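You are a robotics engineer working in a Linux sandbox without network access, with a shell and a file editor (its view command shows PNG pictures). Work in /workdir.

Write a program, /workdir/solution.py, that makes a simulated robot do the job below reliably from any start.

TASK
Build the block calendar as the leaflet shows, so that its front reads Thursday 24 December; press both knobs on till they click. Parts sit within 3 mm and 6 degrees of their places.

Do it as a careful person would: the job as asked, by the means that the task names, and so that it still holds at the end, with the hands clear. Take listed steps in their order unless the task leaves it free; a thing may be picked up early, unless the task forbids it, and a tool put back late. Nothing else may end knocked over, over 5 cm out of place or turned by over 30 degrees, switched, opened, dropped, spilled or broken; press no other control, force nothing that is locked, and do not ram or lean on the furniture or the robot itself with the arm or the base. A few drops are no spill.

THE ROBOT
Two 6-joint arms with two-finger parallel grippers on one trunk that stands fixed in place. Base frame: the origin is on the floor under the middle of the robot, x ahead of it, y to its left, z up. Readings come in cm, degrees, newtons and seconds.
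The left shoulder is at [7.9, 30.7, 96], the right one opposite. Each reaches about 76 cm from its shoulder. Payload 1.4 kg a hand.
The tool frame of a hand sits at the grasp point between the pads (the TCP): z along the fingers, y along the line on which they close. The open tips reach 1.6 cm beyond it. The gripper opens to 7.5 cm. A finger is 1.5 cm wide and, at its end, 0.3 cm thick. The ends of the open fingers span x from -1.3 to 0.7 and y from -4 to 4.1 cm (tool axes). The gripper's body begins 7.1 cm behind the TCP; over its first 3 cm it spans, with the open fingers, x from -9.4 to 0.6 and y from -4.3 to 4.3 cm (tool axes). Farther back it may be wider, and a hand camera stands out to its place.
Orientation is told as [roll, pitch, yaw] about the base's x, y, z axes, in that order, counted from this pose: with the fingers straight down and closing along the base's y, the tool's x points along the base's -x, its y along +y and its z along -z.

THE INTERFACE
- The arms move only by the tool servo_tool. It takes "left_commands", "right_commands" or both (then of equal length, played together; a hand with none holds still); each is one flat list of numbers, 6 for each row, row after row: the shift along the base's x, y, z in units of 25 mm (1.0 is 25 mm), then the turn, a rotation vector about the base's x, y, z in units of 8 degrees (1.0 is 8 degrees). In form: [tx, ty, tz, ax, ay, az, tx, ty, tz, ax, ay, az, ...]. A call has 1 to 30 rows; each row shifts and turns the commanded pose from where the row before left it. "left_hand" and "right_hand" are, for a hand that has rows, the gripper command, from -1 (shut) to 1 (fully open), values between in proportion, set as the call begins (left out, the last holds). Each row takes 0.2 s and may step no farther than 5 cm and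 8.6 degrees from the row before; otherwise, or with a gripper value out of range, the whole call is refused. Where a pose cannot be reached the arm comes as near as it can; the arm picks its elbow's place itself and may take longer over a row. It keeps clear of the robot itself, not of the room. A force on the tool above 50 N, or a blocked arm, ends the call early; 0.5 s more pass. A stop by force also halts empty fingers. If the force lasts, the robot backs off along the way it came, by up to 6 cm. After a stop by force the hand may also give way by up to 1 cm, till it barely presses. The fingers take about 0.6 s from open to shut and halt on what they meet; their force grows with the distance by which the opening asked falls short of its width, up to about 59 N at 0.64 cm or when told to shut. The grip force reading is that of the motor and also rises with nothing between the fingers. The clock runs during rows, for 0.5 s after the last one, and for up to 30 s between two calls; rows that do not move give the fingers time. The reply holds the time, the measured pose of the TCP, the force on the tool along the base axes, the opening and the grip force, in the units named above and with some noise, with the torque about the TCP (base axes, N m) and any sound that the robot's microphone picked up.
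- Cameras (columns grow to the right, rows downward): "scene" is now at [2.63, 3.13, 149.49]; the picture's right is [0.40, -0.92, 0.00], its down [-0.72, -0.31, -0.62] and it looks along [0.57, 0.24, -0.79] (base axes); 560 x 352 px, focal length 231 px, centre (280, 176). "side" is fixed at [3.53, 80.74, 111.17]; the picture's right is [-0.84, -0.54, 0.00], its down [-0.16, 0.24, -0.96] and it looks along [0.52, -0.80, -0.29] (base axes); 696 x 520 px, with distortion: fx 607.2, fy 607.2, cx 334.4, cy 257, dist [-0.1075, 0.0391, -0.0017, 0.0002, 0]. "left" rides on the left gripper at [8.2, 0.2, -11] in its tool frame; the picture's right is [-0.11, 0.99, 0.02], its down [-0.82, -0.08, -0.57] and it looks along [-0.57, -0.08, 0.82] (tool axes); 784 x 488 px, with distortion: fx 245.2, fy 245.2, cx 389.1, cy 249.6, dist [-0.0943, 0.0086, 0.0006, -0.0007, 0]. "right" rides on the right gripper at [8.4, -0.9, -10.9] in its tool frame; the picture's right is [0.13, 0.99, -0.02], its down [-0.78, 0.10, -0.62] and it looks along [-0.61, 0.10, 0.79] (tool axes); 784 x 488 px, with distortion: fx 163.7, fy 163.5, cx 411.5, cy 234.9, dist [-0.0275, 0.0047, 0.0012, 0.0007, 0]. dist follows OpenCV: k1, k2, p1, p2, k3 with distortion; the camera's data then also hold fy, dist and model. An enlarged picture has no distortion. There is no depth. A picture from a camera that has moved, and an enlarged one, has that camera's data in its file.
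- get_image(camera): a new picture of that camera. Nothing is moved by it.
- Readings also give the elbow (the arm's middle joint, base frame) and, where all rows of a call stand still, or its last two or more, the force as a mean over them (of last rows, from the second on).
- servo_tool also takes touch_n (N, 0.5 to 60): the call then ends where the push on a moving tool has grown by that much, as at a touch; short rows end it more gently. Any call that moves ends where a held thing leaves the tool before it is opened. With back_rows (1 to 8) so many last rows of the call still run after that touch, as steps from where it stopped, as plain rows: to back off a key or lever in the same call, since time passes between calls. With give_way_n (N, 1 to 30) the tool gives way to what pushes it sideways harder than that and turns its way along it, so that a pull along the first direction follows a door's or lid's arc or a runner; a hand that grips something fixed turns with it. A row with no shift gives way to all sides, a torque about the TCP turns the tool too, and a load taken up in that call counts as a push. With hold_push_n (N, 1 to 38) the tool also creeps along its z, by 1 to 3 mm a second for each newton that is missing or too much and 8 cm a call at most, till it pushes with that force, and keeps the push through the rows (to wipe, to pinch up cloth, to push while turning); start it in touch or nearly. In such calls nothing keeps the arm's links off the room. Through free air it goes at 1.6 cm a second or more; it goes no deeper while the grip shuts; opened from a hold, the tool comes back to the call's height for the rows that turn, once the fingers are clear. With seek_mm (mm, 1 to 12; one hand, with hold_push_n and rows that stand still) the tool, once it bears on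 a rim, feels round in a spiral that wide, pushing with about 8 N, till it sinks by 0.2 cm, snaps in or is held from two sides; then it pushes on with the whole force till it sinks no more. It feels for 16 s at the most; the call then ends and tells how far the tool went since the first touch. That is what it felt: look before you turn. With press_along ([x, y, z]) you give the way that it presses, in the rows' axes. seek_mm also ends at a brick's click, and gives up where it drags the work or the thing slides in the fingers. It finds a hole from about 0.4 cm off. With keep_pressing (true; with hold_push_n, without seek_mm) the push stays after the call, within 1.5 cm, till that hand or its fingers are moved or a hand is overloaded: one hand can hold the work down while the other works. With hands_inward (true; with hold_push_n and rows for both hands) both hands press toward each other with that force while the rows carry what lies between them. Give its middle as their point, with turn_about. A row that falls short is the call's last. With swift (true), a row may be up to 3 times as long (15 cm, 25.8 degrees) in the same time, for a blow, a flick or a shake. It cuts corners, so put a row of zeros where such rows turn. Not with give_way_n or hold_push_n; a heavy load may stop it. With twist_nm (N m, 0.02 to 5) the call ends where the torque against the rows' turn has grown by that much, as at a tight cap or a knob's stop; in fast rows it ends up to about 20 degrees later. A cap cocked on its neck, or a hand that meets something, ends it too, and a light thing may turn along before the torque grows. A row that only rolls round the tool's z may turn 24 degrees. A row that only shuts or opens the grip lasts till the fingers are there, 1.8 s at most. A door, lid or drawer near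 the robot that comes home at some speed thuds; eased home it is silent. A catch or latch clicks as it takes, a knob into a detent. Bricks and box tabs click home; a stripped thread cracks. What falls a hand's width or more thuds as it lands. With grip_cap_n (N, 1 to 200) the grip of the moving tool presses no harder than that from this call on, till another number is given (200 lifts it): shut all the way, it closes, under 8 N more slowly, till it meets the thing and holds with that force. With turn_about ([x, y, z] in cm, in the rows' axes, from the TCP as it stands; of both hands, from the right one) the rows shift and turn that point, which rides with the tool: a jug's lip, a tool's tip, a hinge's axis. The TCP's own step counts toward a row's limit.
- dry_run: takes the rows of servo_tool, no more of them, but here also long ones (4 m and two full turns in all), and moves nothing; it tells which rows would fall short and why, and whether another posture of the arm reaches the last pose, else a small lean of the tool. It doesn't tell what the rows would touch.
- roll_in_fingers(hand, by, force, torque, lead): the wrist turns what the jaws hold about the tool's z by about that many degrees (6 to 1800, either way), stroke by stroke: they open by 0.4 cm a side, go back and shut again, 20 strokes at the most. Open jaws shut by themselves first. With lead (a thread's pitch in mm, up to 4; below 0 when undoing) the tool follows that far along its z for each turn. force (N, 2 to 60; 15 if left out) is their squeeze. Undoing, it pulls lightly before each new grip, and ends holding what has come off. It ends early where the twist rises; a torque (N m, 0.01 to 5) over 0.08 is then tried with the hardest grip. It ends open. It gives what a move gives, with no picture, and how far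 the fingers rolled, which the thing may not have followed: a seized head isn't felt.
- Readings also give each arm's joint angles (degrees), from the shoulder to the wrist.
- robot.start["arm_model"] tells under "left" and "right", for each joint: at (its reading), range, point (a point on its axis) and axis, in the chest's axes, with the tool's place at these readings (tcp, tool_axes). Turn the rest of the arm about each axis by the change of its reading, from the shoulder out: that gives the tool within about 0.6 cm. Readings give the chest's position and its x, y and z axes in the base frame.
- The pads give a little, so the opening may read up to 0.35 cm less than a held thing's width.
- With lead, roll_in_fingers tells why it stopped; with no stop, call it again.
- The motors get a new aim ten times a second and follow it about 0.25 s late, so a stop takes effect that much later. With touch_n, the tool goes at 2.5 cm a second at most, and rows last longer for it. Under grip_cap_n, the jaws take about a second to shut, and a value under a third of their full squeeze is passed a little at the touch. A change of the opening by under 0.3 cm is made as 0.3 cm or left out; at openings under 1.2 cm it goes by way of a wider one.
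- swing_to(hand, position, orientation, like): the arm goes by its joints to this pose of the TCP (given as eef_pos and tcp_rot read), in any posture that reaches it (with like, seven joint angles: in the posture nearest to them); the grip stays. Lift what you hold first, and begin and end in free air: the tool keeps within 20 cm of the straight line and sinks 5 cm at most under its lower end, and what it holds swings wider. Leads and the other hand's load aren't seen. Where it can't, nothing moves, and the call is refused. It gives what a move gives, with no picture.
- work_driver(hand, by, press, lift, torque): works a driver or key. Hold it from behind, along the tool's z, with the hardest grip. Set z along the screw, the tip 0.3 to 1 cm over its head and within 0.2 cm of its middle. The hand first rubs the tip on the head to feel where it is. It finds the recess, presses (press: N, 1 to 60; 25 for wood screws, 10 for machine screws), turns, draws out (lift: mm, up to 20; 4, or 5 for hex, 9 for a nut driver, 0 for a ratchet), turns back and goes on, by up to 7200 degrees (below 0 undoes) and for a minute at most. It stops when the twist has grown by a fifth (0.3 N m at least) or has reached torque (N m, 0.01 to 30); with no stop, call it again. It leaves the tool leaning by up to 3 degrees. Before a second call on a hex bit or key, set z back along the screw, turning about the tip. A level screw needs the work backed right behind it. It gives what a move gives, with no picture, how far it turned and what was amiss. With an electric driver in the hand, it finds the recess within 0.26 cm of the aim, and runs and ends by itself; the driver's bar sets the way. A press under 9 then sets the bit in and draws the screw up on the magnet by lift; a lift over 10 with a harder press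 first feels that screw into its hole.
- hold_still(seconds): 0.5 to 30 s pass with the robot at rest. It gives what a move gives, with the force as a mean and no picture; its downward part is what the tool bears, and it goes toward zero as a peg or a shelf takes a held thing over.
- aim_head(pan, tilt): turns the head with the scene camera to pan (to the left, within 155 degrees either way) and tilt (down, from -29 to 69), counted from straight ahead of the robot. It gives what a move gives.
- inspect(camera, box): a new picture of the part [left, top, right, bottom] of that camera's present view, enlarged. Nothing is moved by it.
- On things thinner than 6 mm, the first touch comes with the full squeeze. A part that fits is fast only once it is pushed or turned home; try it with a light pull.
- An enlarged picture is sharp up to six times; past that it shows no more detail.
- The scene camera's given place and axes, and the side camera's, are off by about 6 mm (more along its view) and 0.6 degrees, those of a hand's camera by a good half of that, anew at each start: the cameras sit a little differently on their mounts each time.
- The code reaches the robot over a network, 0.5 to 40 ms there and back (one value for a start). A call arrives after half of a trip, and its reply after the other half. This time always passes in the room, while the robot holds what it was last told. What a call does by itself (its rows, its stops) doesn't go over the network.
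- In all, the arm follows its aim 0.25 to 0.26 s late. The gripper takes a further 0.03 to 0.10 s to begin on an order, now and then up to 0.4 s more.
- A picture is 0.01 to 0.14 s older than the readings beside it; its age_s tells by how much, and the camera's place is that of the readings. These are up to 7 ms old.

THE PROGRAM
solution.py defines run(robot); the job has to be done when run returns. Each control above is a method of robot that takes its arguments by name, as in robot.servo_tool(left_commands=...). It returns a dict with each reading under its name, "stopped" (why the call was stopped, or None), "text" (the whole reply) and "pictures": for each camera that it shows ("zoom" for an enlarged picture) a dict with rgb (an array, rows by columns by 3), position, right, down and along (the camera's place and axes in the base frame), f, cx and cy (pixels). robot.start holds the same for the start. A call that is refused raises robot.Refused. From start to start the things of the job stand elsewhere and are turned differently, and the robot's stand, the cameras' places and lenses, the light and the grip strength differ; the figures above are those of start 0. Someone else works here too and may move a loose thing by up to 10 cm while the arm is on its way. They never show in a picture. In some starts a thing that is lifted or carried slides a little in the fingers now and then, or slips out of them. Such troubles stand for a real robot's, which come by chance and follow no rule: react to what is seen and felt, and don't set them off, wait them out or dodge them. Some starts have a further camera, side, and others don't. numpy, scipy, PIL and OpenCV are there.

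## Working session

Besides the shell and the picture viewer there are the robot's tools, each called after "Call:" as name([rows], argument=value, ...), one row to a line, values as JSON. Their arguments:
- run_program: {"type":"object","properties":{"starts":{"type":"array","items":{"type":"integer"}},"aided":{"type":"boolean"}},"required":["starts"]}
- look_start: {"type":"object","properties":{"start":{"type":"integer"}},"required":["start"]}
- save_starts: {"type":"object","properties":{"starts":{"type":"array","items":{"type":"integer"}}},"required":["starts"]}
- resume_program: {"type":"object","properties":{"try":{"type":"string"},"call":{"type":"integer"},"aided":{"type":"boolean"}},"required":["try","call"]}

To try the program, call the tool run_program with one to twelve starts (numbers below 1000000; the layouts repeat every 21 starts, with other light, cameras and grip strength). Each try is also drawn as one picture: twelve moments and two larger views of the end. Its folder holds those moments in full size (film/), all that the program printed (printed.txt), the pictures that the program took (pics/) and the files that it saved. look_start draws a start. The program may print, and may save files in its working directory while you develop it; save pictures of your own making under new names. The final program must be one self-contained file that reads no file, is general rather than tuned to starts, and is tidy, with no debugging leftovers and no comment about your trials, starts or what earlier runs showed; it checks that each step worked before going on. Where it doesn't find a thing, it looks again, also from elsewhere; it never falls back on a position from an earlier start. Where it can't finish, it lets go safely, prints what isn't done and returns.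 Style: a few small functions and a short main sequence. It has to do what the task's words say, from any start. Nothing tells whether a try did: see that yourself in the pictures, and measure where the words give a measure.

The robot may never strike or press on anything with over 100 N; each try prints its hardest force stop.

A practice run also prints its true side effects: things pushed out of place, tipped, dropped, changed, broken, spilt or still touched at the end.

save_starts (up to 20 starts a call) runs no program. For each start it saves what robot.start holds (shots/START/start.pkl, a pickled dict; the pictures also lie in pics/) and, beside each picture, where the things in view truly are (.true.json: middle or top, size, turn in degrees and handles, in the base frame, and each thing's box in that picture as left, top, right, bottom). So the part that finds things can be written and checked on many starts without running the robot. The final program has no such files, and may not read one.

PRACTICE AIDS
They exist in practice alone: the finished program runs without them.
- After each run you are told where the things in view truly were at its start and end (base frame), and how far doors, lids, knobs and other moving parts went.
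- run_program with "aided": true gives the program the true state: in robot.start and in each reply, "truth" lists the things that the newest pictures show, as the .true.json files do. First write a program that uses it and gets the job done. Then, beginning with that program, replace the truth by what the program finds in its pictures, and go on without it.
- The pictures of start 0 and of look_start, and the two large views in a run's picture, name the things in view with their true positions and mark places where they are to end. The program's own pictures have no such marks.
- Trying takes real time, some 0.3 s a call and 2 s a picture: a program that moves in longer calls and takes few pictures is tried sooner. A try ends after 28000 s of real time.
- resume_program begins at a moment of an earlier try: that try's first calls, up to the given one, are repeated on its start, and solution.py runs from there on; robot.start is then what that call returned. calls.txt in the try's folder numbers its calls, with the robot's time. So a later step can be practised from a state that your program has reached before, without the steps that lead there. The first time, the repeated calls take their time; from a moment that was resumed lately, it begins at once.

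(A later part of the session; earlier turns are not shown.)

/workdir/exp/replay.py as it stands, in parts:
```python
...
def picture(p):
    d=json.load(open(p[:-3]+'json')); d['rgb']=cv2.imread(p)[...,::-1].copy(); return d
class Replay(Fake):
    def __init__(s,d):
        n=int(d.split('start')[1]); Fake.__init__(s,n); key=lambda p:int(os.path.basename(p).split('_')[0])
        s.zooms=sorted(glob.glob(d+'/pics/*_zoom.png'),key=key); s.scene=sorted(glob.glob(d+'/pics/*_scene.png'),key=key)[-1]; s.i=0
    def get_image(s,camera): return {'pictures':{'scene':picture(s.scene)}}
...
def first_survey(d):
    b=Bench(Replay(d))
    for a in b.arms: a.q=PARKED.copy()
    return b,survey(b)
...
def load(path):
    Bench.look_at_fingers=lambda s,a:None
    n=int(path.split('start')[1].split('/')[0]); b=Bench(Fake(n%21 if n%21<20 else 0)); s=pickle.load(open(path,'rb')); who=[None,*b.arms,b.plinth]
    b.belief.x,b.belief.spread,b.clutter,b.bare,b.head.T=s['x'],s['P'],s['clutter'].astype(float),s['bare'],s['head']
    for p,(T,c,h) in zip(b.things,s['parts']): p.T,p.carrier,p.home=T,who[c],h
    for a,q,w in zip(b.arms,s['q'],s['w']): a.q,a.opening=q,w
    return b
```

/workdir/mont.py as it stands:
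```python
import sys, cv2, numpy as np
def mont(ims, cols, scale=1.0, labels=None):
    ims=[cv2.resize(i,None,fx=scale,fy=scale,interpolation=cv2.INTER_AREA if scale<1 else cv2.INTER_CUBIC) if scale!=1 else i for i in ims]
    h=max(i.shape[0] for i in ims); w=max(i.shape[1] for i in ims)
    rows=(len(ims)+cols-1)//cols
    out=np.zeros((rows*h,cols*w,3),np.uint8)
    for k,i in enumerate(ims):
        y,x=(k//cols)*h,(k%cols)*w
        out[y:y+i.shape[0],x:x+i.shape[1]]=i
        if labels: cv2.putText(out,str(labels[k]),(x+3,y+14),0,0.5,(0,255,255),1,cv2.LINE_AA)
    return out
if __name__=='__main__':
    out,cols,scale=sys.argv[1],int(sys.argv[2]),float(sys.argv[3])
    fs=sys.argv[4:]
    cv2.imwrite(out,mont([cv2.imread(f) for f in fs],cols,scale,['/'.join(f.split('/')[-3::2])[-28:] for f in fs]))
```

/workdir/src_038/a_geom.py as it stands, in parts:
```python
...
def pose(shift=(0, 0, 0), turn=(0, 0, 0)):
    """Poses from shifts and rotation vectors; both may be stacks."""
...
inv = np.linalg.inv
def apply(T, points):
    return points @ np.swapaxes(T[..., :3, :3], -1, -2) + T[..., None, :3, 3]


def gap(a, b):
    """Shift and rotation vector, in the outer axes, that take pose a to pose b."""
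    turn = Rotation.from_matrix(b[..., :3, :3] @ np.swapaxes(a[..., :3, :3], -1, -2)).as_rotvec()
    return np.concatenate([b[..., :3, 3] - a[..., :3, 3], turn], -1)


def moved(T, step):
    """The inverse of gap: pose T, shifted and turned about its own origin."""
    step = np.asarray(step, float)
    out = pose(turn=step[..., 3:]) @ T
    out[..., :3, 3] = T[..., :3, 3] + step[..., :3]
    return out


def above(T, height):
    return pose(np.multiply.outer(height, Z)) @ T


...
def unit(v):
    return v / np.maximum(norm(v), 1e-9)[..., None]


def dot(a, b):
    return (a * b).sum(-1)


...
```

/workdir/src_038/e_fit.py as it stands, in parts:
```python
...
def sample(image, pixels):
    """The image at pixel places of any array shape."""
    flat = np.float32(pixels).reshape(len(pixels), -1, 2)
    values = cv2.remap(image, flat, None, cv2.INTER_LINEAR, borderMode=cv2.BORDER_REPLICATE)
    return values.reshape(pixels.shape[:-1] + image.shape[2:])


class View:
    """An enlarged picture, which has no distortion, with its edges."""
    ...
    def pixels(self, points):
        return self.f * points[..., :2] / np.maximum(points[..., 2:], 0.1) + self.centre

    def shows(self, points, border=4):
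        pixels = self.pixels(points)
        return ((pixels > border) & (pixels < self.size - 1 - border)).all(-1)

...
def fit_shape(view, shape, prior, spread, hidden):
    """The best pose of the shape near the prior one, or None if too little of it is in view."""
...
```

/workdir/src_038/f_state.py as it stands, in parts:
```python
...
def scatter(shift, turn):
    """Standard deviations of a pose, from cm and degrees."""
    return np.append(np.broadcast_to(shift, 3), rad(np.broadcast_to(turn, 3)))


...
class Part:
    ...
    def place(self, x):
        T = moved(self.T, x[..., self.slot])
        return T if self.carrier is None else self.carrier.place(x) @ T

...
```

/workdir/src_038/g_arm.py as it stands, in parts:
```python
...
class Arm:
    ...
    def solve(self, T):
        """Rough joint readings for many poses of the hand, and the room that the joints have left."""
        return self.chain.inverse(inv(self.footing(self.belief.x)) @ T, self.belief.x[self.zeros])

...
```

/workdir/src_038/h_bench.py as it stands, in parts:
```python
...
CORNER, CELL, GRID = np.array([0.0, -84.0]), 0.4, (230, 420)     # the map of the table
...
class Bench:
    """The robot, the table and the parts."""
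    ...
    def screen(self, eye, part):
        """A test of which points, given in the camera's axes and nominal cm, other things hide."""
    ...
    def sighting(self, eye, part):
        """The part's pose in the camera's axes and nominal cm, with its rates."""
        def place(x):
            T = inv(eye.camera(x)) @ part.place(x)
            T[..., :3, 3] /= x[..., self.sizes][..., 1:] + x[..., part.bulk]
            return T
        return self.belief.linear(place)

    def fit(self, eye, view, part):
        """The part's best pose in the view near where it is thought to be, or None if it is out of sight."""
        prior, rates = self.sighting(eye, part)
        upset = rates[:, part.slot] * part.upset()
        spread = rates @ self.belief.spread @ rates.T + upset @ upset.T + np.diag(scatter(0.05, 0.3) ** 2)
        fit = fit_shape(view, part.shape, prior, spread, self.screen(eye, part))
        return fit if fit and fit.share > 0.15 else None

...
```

View /workdir/tmp/a.png

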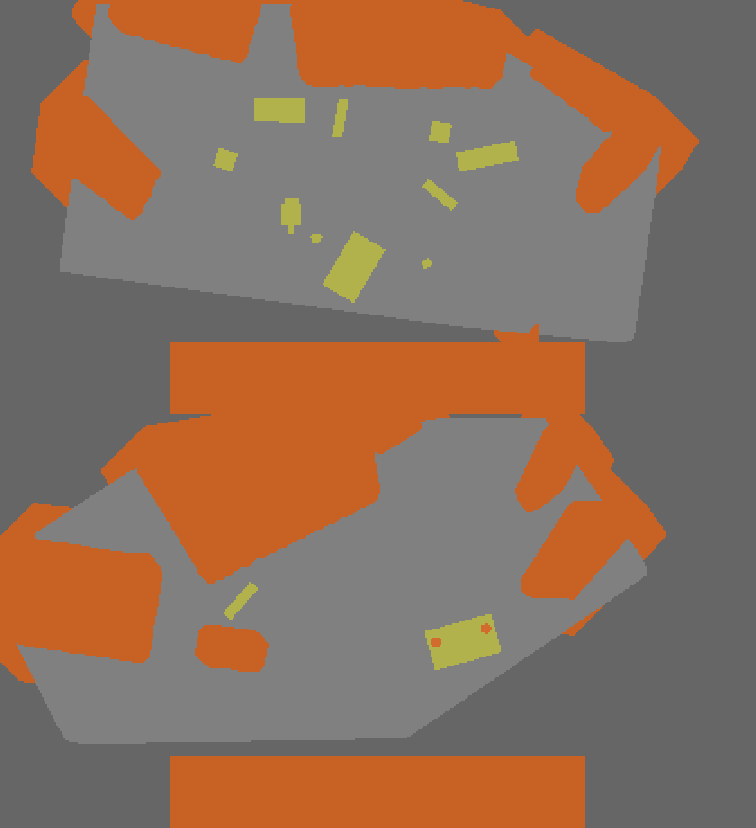

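```bash
cd /workdir && grep -n "holder" runs/038_start22/log.txt | cut -c1-140 | head -12; grep -v "^      v" runs/038_start22/log.txt | grep -v "offset\|recognise s post holder\|free_hands\|survey" | cut -c1-210 | sed -n 26,75p
```

```text
6:      v26 s post holder False m0.74 sh1.00 chi2 [-0.17 -0.28  0.46] [0.1 4.3 7.3]
7:    recognise s post holder 6 NOT FOUND
51:    recognise s post holder 6 NOT FOUND
112:    recognise s post holder 6 NOT FOUND
161:    recognise s post holder 6 NOT FOUND
179:    recognise s post holder 6 NOT FOUND
211:    recognise s post holder 6 NOT FOUND
256:    recognise s post holder 6 NOT FOUND
313:    recognise s post holder 6 NOT FOUND
333:    recognise s post holder 6 NOT FOUND
386:    recognise s post holder 6 NOT FOUND
403:    recognise s post holder 6 NOT FOUND
   in hand [ 0.16 -0.    1.76] low 1.21
   in place? True post [ 0.02 -0.02  0.02] [ 0.1  0.4 -0.1]
> plan_part ['post'] 0.8s at [29.76  2.1  78.24] up [0. 0. 1.] right q [52. 47. 81. 52. 90. 15.] tilt 0.0 home
> pick ['post'] call 216 t=200
> seat ['right'] call 231 t=213
   lower -0.03 in 7 calls [ 0.03 -0.  ]
   in hand [0.02 0.01 1.54] low 1.26
   in place? True post [ 0.02 -0.04  0.04] [ 0.1  0.3 -0.2]
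> plan_part ['red cube'] 3.9s at [36.05  6.15 76.16] up [-0. -1. -0.] left q [22. 45. 96. 45. 68. 73.] tilt 23.0 to [41.8 -5. ] up [ 0.   -0.26  0.97] yaw -120.0 tilt 52.0
> pick ['red cube'] call 284 t=259
    recognise l red cube 1 NOT FOUND
Setback: the red cube does not lie as it did
    recognise s red cube 2 [34.37 11.85 76.16] up [-0. -1. -0.]
> plan_part ['red cube'] 5.8s at [34.37 11.85 76.16] up [-0. -1. -0.] left q [ 32.  29. 115.  38.  75. -99.] tilt 15.0 to [29.  1.] up [ 0.   -0.45  0.89] yaw 150.0 tilt 48.0
> pick ['red cube'] call 326 t=296
> put_down ['left'] call 338 t=311
Setback: the left arm does not reach
> put_down ['left'] call 341 t=315
Setback: the left arm does not reach
> put_down ['left'] call 346 t=325
   lower -0.00 in 5 calls [-0.13 -0.04]
   in hand [0.15 0.   2.15] low 0.12
> plan_part ['red cube'] 4.3s at [43.48  8.45 76.25] up [ 0. -1. -0.] left q [ 30.  30. 140. -43.  90.  -0.] tilt 53.0 to [28.2  1. ] up [0. 0. 1.] yaw 150.0 tilt 38.0
> pick ['red cube'] call 384 t=355
> put_down ['left'] call 397 t=370
   lower 0.21 in 4 calls [ 0.02 -0.24]
   in hand [0.03 0.   2.09] low 0.27
> plan_part ['red cube'] 0.5s at [28.25  0.87 76.26] up [ 0. -0.  1.] right q [ 57.  36. 104.  41.  82. -93.] tilt 8.0 home
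> pick ['red cube'] call 409 t=383
    recognise r red cube 1 [29.79  0.24 76.25] up [-0.  0.  1.]
> seat ['right'] call 424 t=402
Setback: something is in the right hand's way
> put_down ['right'] call 433 t=424
   lower -0.66 in 7 calls [-0.02  0.02]
   in hand [0.19 0.   2.01] low -0.61
> plan_part ['red cube'] 0.6s at [27.56  1.38 76.27] up [-0.  0.  1.] right q [57. 53. 76. 59. 91. -7.] tilt 8.0 home
> pick ['red cube'] call 473 t=459
> seat ['right'] call 485 t=471
   lower -0.03 in 5 calls [0.02 0.01]
   in hand [ 0.23 -0.01  2.  ] low 2.43
   in place? True red cube [-0.02  0.03  0.01] [0.5 0.4 0.1]
> plan_part ['green cube'] 0.5s at [52.35 -5.36 76.24] up [-0. -0.  1.] right q [ 25.  61.  57.  50.  70. -59.] tilt 22.0 home
> pick ['green cube'] call 535 t=517
  !! 552 servo_tool stopped in row 8 (right hand): the held thing left the tool; the commanded pose is now the measured one ['stopped in row 8 (right hand): the held thing left the tool; the commanded pose is n
Setback: stopped in row 8 (right hand): the held thing left the tool; the commanded pose is now the measured one
    recognise s green cube 6 [52.53 -6.83 76.24] up [-0. -0.  1.]
> plan_part ['green cube'] 0.5s at [52.53 -6.83 76.24] up [-0. -0.  1.] right q [ 24.  58.  64.  44.  72. -50.] tilt 22.0 home
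> pick ['green cube'] call 588 t=557
> seat ['right'] call 603 t=571
   lower -0.13 in 15 calls [0.04 0.01]
```

View /workdir/runs/038_start22/film.png

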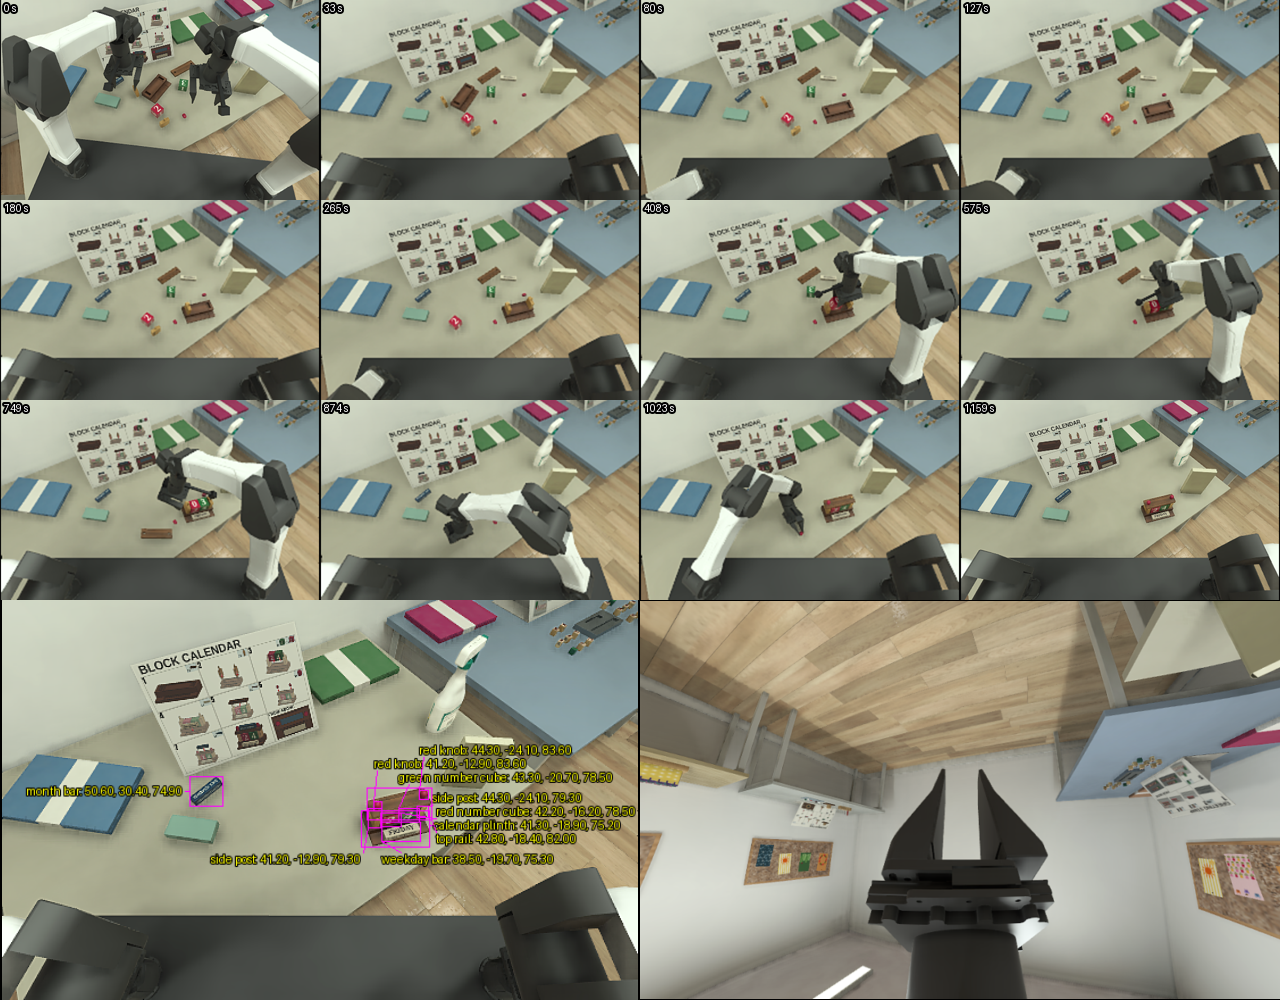

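```bash
cd /workdir && awk '/pick \[.red cube.\] call 409/,/put_down \[.right.\] call 433/' runs/038_start22/log.txt | cut -c1-130; awk '$1>=424 && $1<=432' runs/038_start22/moves.txt; awk '$1>=336 && $1<=347' runs/038_start22/moves.txt; sed -n 55,118p src/c_shapes.py
```

```text
> pick ['red cube'] call 409 t=383
      v415 r red cube    False m0.76 sh1.00 chi3 [ 1.07 -1.51 -0.96] [ 0.4 -0.1  3.2]
      v416 r red cube    True m0.93 sh1.00 chi7 [-0.3  -0.17  0.22] [  0.9 -10.8  13.6]
    recognise r red cube 1 [29.79  0.24 76.25] up [-0.  0.  1.]
      v418 r red cube    True m0.94 sh1.00 chi6 [-0.23 -0.12 -0.27] [-1.3  0.1  1. ]
      v420 r red cube    True m0.94 sh1.00 chi3 [-0.08  0.12  0.05] [0.5 0.4 0.5]
      v424 r red cube    True m0.93 sh0.80 chi2 [0.04 0.13 0.13] [0.4 0.7 0.9]
> seat ['right'] call 424 t=402
      v427 r plinth      True m0.81 sh0.45 chi2 [0.89 0.73 0.64] [-0.7  0.4 -1. ]
      v427 r post        True m0.95 sh0.89 chi3 [ 0.1  -0.14  0.07] [-1.1 -1.3 -1.5]
      v427 r red cube    True m0.93 sh0.81 chi0 [-0.01 -0.01  0.02] [0.7 0.  0.1]
    offset 1.43 [ 1.35 -0.29 -8.38]
Setback: something is in the right hand's way
> free_hands [] call 429 t=418
> put_down ['right'] call 433 t=424
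426 r 42 p [ 41.26 -16.24  90.61] F [-1.5  0.2  0.5] lead [-0.1  0.1  0.6 -1.5  0.6  0.6] w 4.47
428 r 15 p [ 41.26 -16.04  84.95] F [-2.1 -2.1 12.3] lead [-0.1  4.1  1.5 -4.2  0.9  0.2] w 4.47
429 r 1 p [ 41.21 -16.03  84.97] F [ 1.9  0.5 -0.3] lead [ 0.   0.  -0.  -0.1  0.2  0.1] w 4.44
432 r 2 p [ 41.49 -16.91  84.57] F [ 2.1 -0.3  0.3] lead [0. 0. 0. 0. 0. 0.] w 4.44
336 l 2 p [34.51 12.25 77.91] F [-1.6  1.1  0.7] lead [-0.  -0.1 -0.2  0.2 -0.  -0.1] w 4.44
337 l 8 p [34.57 12.28 82.42] F [ 0.9 -0.7 -2.8] lead [-0.  -0.7 -0.6  0.6  0.  -0.1] w 4.44
340 l 2 p [34.52 12.24 82.41] F [ 2.2 -0.8 -1.8] lead [-0.2 -0.1 -0.1  0.2  0.   0. ] w 4.44
341 l 5 p [34.68 12.22 86.81] F [-1.1  0.2 -3.4] lead [-0.  -1.2 -0.2  0.6  0.  -0.2] w 4.44
342 l 29 p [42.75  8.49 82.67] F [-4.4  2.1  0.7] lead [-0.2  1.1 -0.6 -1.2 -0.9  0.4] w 4.44
345 l 2 p [42.14  8.48 82.71] F [ 0.2  0.2 -0.2] lead [-0.   0.   0.  -0.1 -0.  -0. ] w 4.44
346 l 5 p [42.41  8.35 87.01] F [ 0.1  0.3 -1.6] lead [-0.1 -1.8  0.6  0.  -0.1 -0.1] w 4.44
347 l 4 p [42.91  8.82 83.09] F [ 0.5 -0.2  1. ] lead [-0.3  1.4 -0.2 -0.2 -0.4 -0.5] w 4.44


class Shape:
    """A part at its nominal size: the room that it takes and the edges that a camera sees of it."""

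    def __init__(self, boxes=(), bevel=0.0, rounded=()):
        self.bevel, self.rounded = bevel, rounded
        self.solids = [*boxes, *rounded]
        self.corners = np.concatenate([solid.corners for solid in self.solids])
        self.size = np.ptp(self.corners, axis=0)
        self.spacing = 0.1 + self.size.max() / 70
        self.edges = np.concatenate([np.zeros((0, 4, 3))] + [self.box_edges(solid) for solid in boxes])
        self.marks, self.lettering = np.zeros((0, 3, 3)), None

    def distance(self, points):
        return np.min([solid.distance(points) for solid in self.solids], axis=0)

    def box_edges(self, solid):
        """Points on the box's free edges, each with the edge's direction and its two faces' normals."""
        found = []
        for a, b in itertools.combinations(solid.corners, 2):
            if np.count_nonzero(a - b) == 1:
                first, second = np.diag(np.sign(a - solid.corners.mean(0)))[a == b]
                points = dotted(a, b, self.spacing)
                beside = [self.distance(points + side * (first - second)) for side in (-0.02, 0.02)]
                found += [(p, unit(b - a), first, second) for p in points[np.min(beside, axis=0) > 0]]
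        return np.array(found)

    def mark(self, points, tangents, normal):
        """Adds a line on a face or just under it."""
        self.marks = np.concatenate([self.marks, np.stack(np.broadcast_arrays(points, tangents, normal), 1)])

    def hole(self, middle, radius, normal, count=16):
        self.mark(middle + radius * circle(count), np.cross(Z, circle(count)), normal)

    def pocket(self, middle, length, width):
        corners = middle + np.array([(-1, -1, 0), (1, -1, 0), (1, 1, 0), (-1, 1, 0)]) * (length / 2, width / 2, 0)
        for a, b in zip(corners, np.roll(corners, 1, 0)):
            self.mark(dotted(a, b, self.spacing), unit(b - a), Z)

    def lines(self, eye):
        """What faces the eye: points, their lines' directions and their weights."""
        points, tangents, first, second = np.swapaxes(self.edges, 0, 1)
        sight = unit(eye - points)
        facing = np.stack([dot(sight, first), dot(sight, second)])
        crease = facing.min(0) > 0
        out = unit(np.cross(tangents, sight))
        out = np.where(crease[:, None], unit(first + second), out * np.sign(dot(out, first + second))[:, None])
        shown = (facing.max(0) > 0) & ~(crease & (facing.min(0) < 0.04)) & ~self.hides(points, eye, -0.01)
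        points = points + self.bevel * (out - first - second)
        sets = [(points[shown], tangents[shown], np.where(crease[shown], 0.5, 1.0))]
        points, tangents, normals = np.swapaxes(self.marks, 0, 1)
        shown = (dot(unit(eye - points), normals) > 0.3) & ~self.hides(points + 0.15 * normals, eye, 0)
        sets.append((points[shown], tangents[shown], np.full(shown.sum(), 0.4)))
        for solid in self.rounded:
            points, tangents = solid.outline(eye)
            shown = ~self.hides(points, eye, -0.02)
            sets.append((points[shown], tangents[shown], np.full(shown.sum(), 0.8)))
        return [np.concatenate(column) for column in zip(*sets)]

    def hides(self, points, eye, margin):
        return np.any([solid.hides(points, eye, margin) for solid in self.solids], axis=0)
```

```bash
cd /workdir && awk '/pick \[.red cube.\] call 326/,/pick \[.red cube.\] call 384/' runs/038_start22/log.txt | cut -c1-130 | head -24; grep -B12 -A3 "not both in sight" runs/038_start35/log.txt | cut -c1-140; grep -B7 "fingers missed" runs/038_start28/log.txt | cut -c1-170;  grep -B4 "^  !!.*left the tool" runs/038_start{28,37}/log.txt | grep -v "  v" | cut -c1-170
```

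```text
> pick ['red cube'] call 326 t=296
      v330 l red cube    True m0.96 sh1.00 chi0 [ 0.03 -0.07  0.03] [ 0.5  0.8 -0.5]
      v332 l red cube    True m0.96 sh1.00 chi0 [-0.05  0.    0.07] [ 0.3  0.1 -0.2]
      v334 l red cube    True m0.95 sh1.00 chi2 [-0.05 -0.09 -0.08] [ 0.   0.2 -0.1]
      v338 l red cube    True m0.93 sh0.79 chi0 [ 0.01  0.05 -0.  ] [-0.8  0.1 -0. ]
> put_down ['left'] call 338 t=311
Setback: the left arm does not reach
> free_hands [] call 338 t=311
> put_down ['left'] call 341 t=315
      v343 l red cube    True m0.93 sh0.80 chi24 [-0.03 -0.28  0.25] [-0.4  0.   0.1]
Setback: the left arm does not reach
> free_hands [] call 343 t=321
> put_down ['left'] call 346 t=325
      v348 l red cube    True m0.94 sh0.80 chi0 [-0.   -0.01  0.03] [-0.2  0.   0.1]
   lower -0.00 in 5 calls [-0.13 -0.04]
   in hand [0.15 0.   2.15] low 0.12
      v358 l red cube    True m0.93 sh1.00 chi0 [-0.05  0.09 -0.16] [-0.1  0.3  0.1]
> survey [] call 359 t=335
      v362 s plinth      True m0.95 sh0.82 chi0 [-0.02 -0.01 -0.09] [ 0.   0.1 -0. ]
      v362 s post        True m0.94 sh0.88 chi0 [ 0.01 -0.   -0.08] [-0.2 -0.1 -0.4]
      v362 s post        True m0.96 sh0.87 chi0 [-0.05  0.02 -0.05] [0.  0.1 0. ]
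      v363 s red cube    True m0.96 sh1.00 chi0 [ 0.14 -0.02 -0.03] [-0.1  0.1  0.3]
      v364 s green cube  True m0.97 sh1.00 chi0 [ 0.   -0.    0.04] [ 0.  0. -0.]
      v365 s weekday bar True m0.87 sh1.00 chi0 [-0.   -0.    0.01] [0.  0.  0.1]
      v455 s knob        True m0.97 sh1.00 chi0 [0.13 0.05 0.44] [ 0.  -0.1 -0.1]
      v456 s knob        True m0.94 sh1.00 chi0 [0.02 0.04 0.22] [-0.  -0.1 -0.2]
      v457 s month bar   True m0.99 sh1.00 chi0 [ 0. -0. -0.] [ 0.  0. -0.]
      v458 s post holder True m0.87 sh1.00 chi0 [-0.03 -0.01  0.05] [ 0.1  0.1 -0.1]
> plan_part ['rail'] 0.8s at [ 56.46 -11.28  75.45] up [ 0. -0.  1.] right q [ 23.  66.  51.  51. 109.  55.] tilt 22.0 home
> pick ['rail'] call 468 t=420
      v472 r rail        True m0.81 sh0.86 chi2 [0.48 0.36 0.13] [-0.5  0.2  0.7]
      v474 r rail        True m0.81 sh0.88 chi2 [ 0.1 -0.1 -0.1] [-0.   0.  -0.1]
      v476 r rail        True m0.85 sh0.99 chi1 [ 0.01 -0.07 -0.02] [ 0.  -0.1 -0.1]
      v481 r rail        True m0.85 sh0.93 chi2 [-0.02  0.13  0.12] [-0.2 -0.1 -0.1]
> seat ['right'] call 481 t=436
      v484 r rail        True m0.86 sh0.93 chi0 [-0.01  0.    0.01] [-0.1  0.1  0.2]
Setback: the rail and its place are not both in sight
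> free_hands [] call 484 t=443
> put_down ['right'] call 488 t=447
      v490 r rail        True m0.84 sh0.93 chi0 [-0.    0.    0.01] [-0.1 -0.  -0.1]
> pick ['plinth'] call 69 t=66
      v73 r post        True m0.87 sh1.00 chi7 [0.37 0.48 1.58] [-3.1  1.6 -6.2]
      v73 r post        True m0.79 sh0.56 chi1 [ 0.12 -0.18  0.1 ] [ 0.5  0.9 -0.7]
      v73 r green cube  True m0.91 sh1.00 chi1 [0.14 0.05 0.36] [ 0.   1.7 -0.5]
      v74 r plinth      True m0.87 sh0.85 chi3 [-0.13  0.01  0.21] [ 0.2  0.4 -0.2]
      v76 r plinth      True m0.94 sh0.86 chi1 [-0.05 -0.02  0.1 ] [ 0.1 -0.3 -0.2]
      v81 r plinth      True m0.92 sh0.80 chi3 [0.01 0.19 0.01] [ 0.1 -0.2 -0.1]
Setback: the fingers missed the plinth
runs/038_start28/log.txt-> seat ['left'] call 388 t=338
runs/038_start28/log.txt:  !! 389 servo_tool stopped in row 7 (left hand): the held thing left the tool; the commanded pose is now the measured one ['heard: thud', 'stopp
--
runs/038_start28/log.txt:  !! 430 servo_tool stopped in row 8 (left hand): the held thing left the tool; the commanded pose is now the measured one ['stopped in row 8 (le
--
runs/038_start37/log.txt-> put_down ['right'] call 561 t=514
runs/038_start37/log.txt:  !! 562 servo_tool stopped in row 11 (right hand): the held thing left the tool; the commanded pose is now the measured one ['stopped in row 11 
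```

```bash
cd /workdir && awk '$1>=75 && $1<=86' runs/038_start28/moves.txt; grep -n "plan_plinth" runs/038_start28/log.txt | cut -c1-200; cat > tmp/d.py <<'EOF'
exec(open('/workdir/exp/replay.py').read())
b=load('runs/038_start22/state343.pkl'); a=b.arms[0]; a.held=b.parts[3]
print(np.degrees(a.chain.limits).T, np.degrees(a.q), np.degrees(b.belief.x[a.zeros]), np.degrees(b.belief.x[a.sag]))
for h in (0,-2,-4.5):
    T=above(a.pose,h); aim=T
    for _ in range(4):
        q,room=a.solve(aim); aim=moved(aim,gap(a.place(b.belief.x,q),T)); print(h,np.degrees(q),np.degrees(room))
EOF
python3 tmp/d.py; rm -f tmp/*.png; python3 mont.py tmp/a.png 2 0.8 runs/038_start35/v0484.jpg runs/038_start28/v0081.jpg
```

```text
75 r 3 p [55.1   9.11 78.04] F [-2.4 -2.5  1.5] lead [ 0.3  0.9  0.2 -0.1  0.8 -0.5] w 6.5
77 r 3 p [55.56  9.2  76.05] F [-9.7 -5.3  1.7] lead [ 0.3  1.1 -0.7  0.2  0.4  0.2] w 6.5
78 r 1 p [55.44  9.17 76.01] F [2.3 1.5 0.4] lead [ 0.2  0.9 -0.5  0.6  0.1  0.1] w 6.5
79 r 1 p [55.16  8.95 75.52] F [ 1.7  0.9 -0.1] lead [ 0.2  0.4 -0.1 -0.4  0.3  0. ] w 6.5
80 r 1 p [55.36  9.1  75.45] F [ 6.6  3.2 -0.8] lead [ 0.2 -0.8 -0.1  0.5  0.3 -0. ] w 6.5
82 r 1 p [54.85  8.9  75.71] F [ 6.5  3.7 -2. ] lead [ 0.1 -1.6  1.3 -0.5  0.5  0.1] w 6.5
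83 r 1 p [54.82  8.92 75.81] F [10.7  6.9 -2.2] lead [ 0.1 -0.8 -0.  -0.2  0.4  0.2] w 6.5
84 r 1 p [55.29  9.2  76.6 ] F [10.5  6.3 -1.4] lead [ 0.1 -0.7  0.5 -0.1  0.3  0.1] w 6.5
85 r 1 p [54.97  9.04 76.05] F [ 4.5  3.8 -0.5] lead [ 0.1 -0.6  0.5 -0.3  0.2  0.1] w 6.5
86 r 2 p [54.88  8.93 75.85] F [-6.6 -4.4  1. ] lead [-0.   0.1 -0.6  0.3 -0.2 -0. ] w 5.16
26:> plan_plinth [] -> None
46:> plan_plinth [] 1.6s at [55.51 11.8  74.4 ] up [-0. -0.  1.] right q [ 32.  73.  48.  22.  63. -31.] tilt 45.0 to [29.8  9.8] up [0. 0. 1.] yaw -45.0 tilt 45.0
68:> plan_plinth [] 1.2s at [55.67 12.03 74.48] up [0. 0. 1.] right q [ 33.  74.  46.  23.  63. -31.] tilt 45.0 to [29.8 10.2] up [0. 0. 1.] yaw -45.0 tilt 45.0
[[-148.  -88.    2.  -88.    2. -118.]
 [ 173.  118.  175.   88.  178.  118.]] [30.62 36.09 91.79 36.5  88.86  0.59] [-0.13  0.31  0.76  1.32  0.91 -0.28] [ 0.37 -0.03  0.05  0.  ]
0 [30.62 36.09 91.79 36.66 88.86  0.6 ] 51.34364745875914
0 [30.62 36.09 91.79 36.5  88.86  0.59] 51.49575437119822
0 [30.62 36.09 91.79 36.5  88.86  0.59] 51.496515870361144
0 [30.62 36.09 91.79 36.5  88.86  0.59] 51.496521205528346
-2 [30.66 38.05 93.53 32.95 88.87  0.63] 55.04559494235751
-2 [30.66 38.05 93.53 32.8  88.87  0.63] 55.19774837831141
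-2 [30.66 38.05 93.53 32.8  88.87  0.63] 55.198519609357966
-2 [30.66 38.05 93.53 32.8  88.87  0.63] 55.198525013599
-4.5 [30.71 40.84 95.2  28.5  88.88  0.68] 59.50427685258842
-4.5 [30.7  40.83 95.21 28.34 88.88  0.68] 59.65649976592996
-4.5 [30.7  40.83 95.21 28.34 88.88  0.68] 59.65728428250659
-4.5 [30.7  40.83 95.21 28.34 88.88  0.68] 59.65728978105169
```

View /workdir/tmp/a.png

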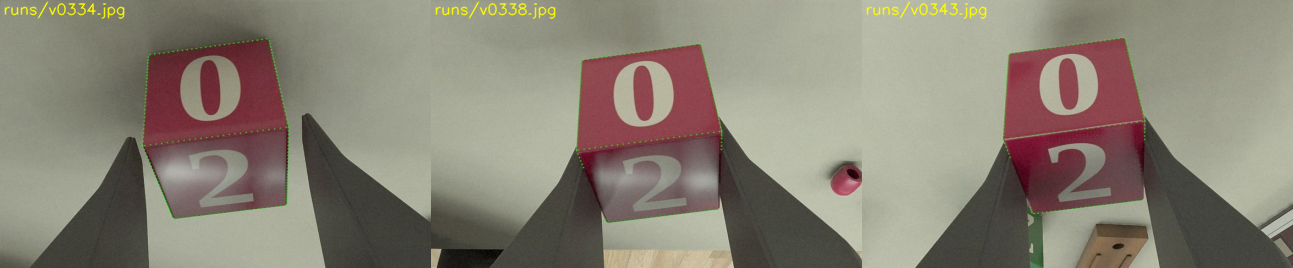

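```bash
cd /workdir && rm -f tmp/*.png; python3 mont.py tmp/a.png 3 0.55 runs/038_start22/v0{334,338,343}.jpg; sed -n '/^def read_print/,$p' src/e_fit.py
```

```text
def read_print(view, lettering, T, hidden):
    """How well the faces in view agree with the print, for each turn that leaves the block's outline as it is."""
    scores = np.zeros(len(lettering.turns))
    for points, normal, inks in zip(lettering.points, lettering.normals, np.swapaxes(lettering.inks, 0, 1)):
        facing = dot(unit(inv(T)[:3, 3] - points.mean((0, 1))), normal)
        if facing > 0.2:
            points = apply(T, points)
            shown = view.shows(points) & ~hidden(points.reshape(-1, 3)).reshape(points.shape[:2])
            if shown.mean() > 0.3:
                seen = ndimage.gaussian_filter(np.log(sample(view.smooth, view.pixels(points)).min(-1) + 30), (0.6, 0.8))
                agreement = np.corrcoef(seen[shown], inks[:, shown] + 1e-6 * seen[shown])[0, 1:]
                scores += shown.mean() * min(2 * facing, 1) * np.nan_to_num(agreement)
    return scores
```

View /workdir/tmp/a.png

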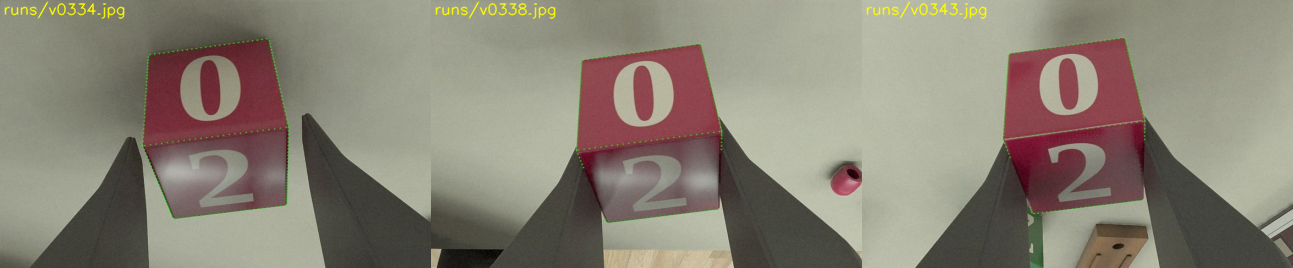

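```bash
cd /workdir && ls runs/038_start22/pics | wc -l; ls runs/038_start22/pics | sed -n '1,3p;150,153p'; ls runs/038_start22/v*.jpg | grep -n "v0338\|v0343"; cat > tmp/d.py <<'EOF'
exec(open('/workdir/exp/replay.py').read())
d='runs/038_start22'
zs=sorted(glob.glob(d+'/pics/*_zoom.png'),key=lambda p:int(os.path.basename(p).split('_')[0])); vs=sorted(glob.glob(d+'/v*.jpg'))
def rp(view, lettering, T, hidden, s):
    scores = np.zeros(len(lettering.turns))
    for points, normal, inks in zip(lettering.points, lettering.normals, np.swapaxes(lettering.inks, 0, 1)):
        facing = dot(unit(inv(T)[:3, 3] - points.mean((0, 1))), normal)
        if facing > 0.2:
            points = apply(T, points)
            shown = view.shows(points) & ~hidden(points.reshape(-1, 3)).reshape(points.shape[:2])
            if shown.mean() > 0.3:
                seen = ndimage.gaussian_filter(np.log(sample(view.smooth, view.pixels(points)).min(-1) + 30), (0.6, 0.8))
                if s: seen=seen-ndimage.gaussian_filter(seen,s); inks=inks-ndimage.gaussian_filter(inks,(0,s,s))
                agreement = np.corrcoef(seen[shown], inks[:, shown] + 1e-6 * seen[shown])[0, 1:]
                scores += shown.mean() * min(2 * facing, 1) * np.nan_to_num(agreement)
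    return scores
for n in (338,343):
    b=load(f'{d}/state{n}.pkl'); a=b.arms[0]; p=a.held=b.parts[3]; i=vs.index(f'{d}/v{n:04d}.jpg')
    if i>=len(zs): print('no pic',i,len(zs)); continue
    v=View(picture(zs[i])); prior=b.sighting(a,p)[0]
    f=fit_shape(v,p.shape,prior,np.diag(scatter(.5,5)**2),b.screen(a,p)); print(n,p.pose[2,:3],f.match)
    for s in (0,1.5,3):
        sc=rp(v,p.shape.lettering,f.T,b.screen(a,p),s); o=np.argsort(-sc)[:4]; print('  ',s,o,sc[o])
EOF
python3 tmp/d.py 2>&1 | tail
```

```text
1396
000_left.json
000_left.png
000_right.json
1048_zoom.png
1049_zoom.json
1049_zoom.png
104_zoom.json
195:runs/038_start22/v0338.jpg
196:runs/038_start22/v0343.jpg
338 [-0.01  0.   -1.  ] 0.947876726348145
   0 [ 0  2 12 14] [1.36 1.21 1.2  1.19]
   1.5 [ 7 21  0 12] [1.58 1.24 0.89 0.72]
   3 [ 7 21  0  2] [1.33 1.12 1.07 0.87]
343 [ 0.01 -1.    0.  ] 0.9399522695764266
   0 [ 0 12  3 13] [1.75 1.41 0.9  0.81]
   1.5 [ 0 12 22 11] [1.78 1.35 0.76 0.7 ]
   3 [ 0 12 22 11] [1.8  1.48 0.71 0.66]
```

```bash
cd /workdir && sed -i "s/Fake.__init__(s,n); key/Fake.__init__(s,n%21%20); key/" exp/replay.py && cat > tmp/d2.py <<'EOF'
src=open('tmp/d.py').read(); exec(src[:src.index('for n in (338')])
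def skip(s,a): s.robot.i+=1
Bench.look_at_fingers=skip; map_clutter=lambda b,t: np.zeros(GRID)
_m=Bench.measure
def m(b,eye,view,p):
    r=_m(b,eye,view,p)
    if r and p.shape.lettering:
        f=b.fit(eye,view,p); print(f'{p.kind.name[:5]:6s}',*[np.sort(rp(view,p.shape.lettering,f.T,b.screen(eye,p),s))[::-1][:2] for s in (0,1.5,2.2)],[int(rp(view,p.shape.lettering,f.T,b.screen(eye,p),s).argmax()) for s in (1.5,2.2)],end=' | ')
    return r
Bench.measure=m
for d in sorted(glob.glob('runs/038_start*')):
    try: first_survey(d)
    except Exception as e: print('ERR',e)
    print()
EOF
python3 tmp/d2.py 2>&1 | tail -30
```

```text
red c  [1.91 1.5 ] [1.82 1.05] [1.86 1.23] [0, 0] | green  [1.92 1.42] [1.86 0.93] [1.89 1.04] [0, 0] | weekd  [1.39 0.68] [1.17 0.52] [1.26 0.57] [0, 0] | month  [0.85 0.52] [0.82 0.58] [0.83 0.55] [0, 0] | 
red c  [1.93 1.52] [1.87 1.07] [1.9  1.23] [0, 0] | green  [1.92 1.23] [1.87 0.9 ] [1.9 1. ] [0, 0] | weekd  [1.52 0.75] [1.29 0.57] [1.38 0.62] [0, 0] | month  [1.22 0.65] [1.19 0.67] [1.22 0.66] [0, 0] | 
red c  [1.97 1.57] [1.91 1.18] [1.94 1.3 ] [0, 0] | green  [1.92 1.43] [1.86 0.92] [1.89 1.04] [0, 0] | weekd  [1.8  0.77] [1.72 0.59] [1.77 0.64] [0, 0] | month  [1.79 0.99] [1.73 0.97] [1.75 0.95] [0, 0] | 
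red c  [2.18 1.77] [2.1  1.39] [2.14 1.51] [0, 0] | green  [1.91 1.22] [1.83 0.92] [1.87 1.02] [0, 0] | weekd  [1.27 0.55] [1.2  0.41] [1.26 0.46] [0, 0] | month  [1.6  1.17] [1.51 1.  ] [1.56 1.05] [0, 0] | 
red c  [1.93 1.5 ] [1.86 1.05] [1.89 1.23] [0, 0] | green  [2.18 1.31] [2.13 1.  ] [2.17 0.96] [0, 0] | weekd  [1.81 0.8 ] [1.68 0.57] [1.75 0.64] [0, 0] | month  [1.56 1.08] [1.49 0.94] [1.52 0.98] [0, 0] | 
red c  [1.93 1.52] [1.86 1.08] [1.89 1.26] [0, 0] | green  [2.33 1.43] [2.25 1.01] [2.3  1.05] [0, 0] | weekd  [1.27 0.55] [1.17 0.41] [1.22 0.46] [0, 0] | month  [1.15 0.75] [1.05 0.68] [1.1  0.67] [0, 0] | 
red c  [1.93 1.53] [1.86 1.07] [1.89 1.24] [0, 0] | green  [2.67 1.56] [2.59 1.05] [2.63 1.13] [0, 0] | weekd  [1.77 0.76] [1.73 0.59] [1.78 0.63] [0, 0] | month  [0.85 0.49] [0.83 0.57] [0.83 0.54] [0, 0] | 
red c  [2.53 2.01] [2.47 1.61] [2.5  1.74] [0, 0] | green  [2.19 1.26] [2.12 0.7 ] [2.15 0.73] [0, 0] | weekd  [1.77 0.74] [1.65 0.53] [1.72 0.59] [0, 0] | month  [0.9  0.51] [0.88 0.6 ] [0.89 0.57] [0, 0] | 
red c  [2.58 2.09] [2.48 1.56] [2.52 1.75] [0, 0] | green  [1.89 1.24] [1.83 0.89] [1.86 0.94] [0, 0] | weekd  [0.9  0.35] [0.81 0.22] [0.85 0.26] [0, 0] | month  [1.51 1.12] [1.4 1. ] [1.44 1.03] [0, 0] | 
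red c  [1.9  1.51] [1.83 1.06] [1.86 1.23] [0, 0] | green  [1.92 1.23] [1.86 0.89] [1.89 0.95] [0, 0] | weekd  [1.27 0.54] [1.18 0.37] [1.24 0.43] [0, 0] | month  [1.24 0.74] [1.22 0.7 ] [1.25 0.69] [0, 0] | 
red c  [1.86 1.47] [1.77 1.22] [1.8  1.26] [0, 0] | green  [2.25 1.32] [2.13 0.64] [2.18 0.69] [0, 0] | weekd  [1.46 0.64] [1.39 0.47] [1.45 0.52] [0, 0] | month  [1.71 0.97] [1.65 0.88] [1.68 0.88] [0, 0] | 
red c  [1.93 1.53] [1.84 1.05] [1.88 1.23] [0, 0] | green  [2.26 1.4 ] [2.21 1.04] [2.25 1.03] [0, 0] | weekd  [1.62 0.74] [1.48 0.55] [1.55 0.61] [0, 0] | month  [1.55 1.11] [1.5  0.98] [1.53 1.02] [0, 0] | 
```

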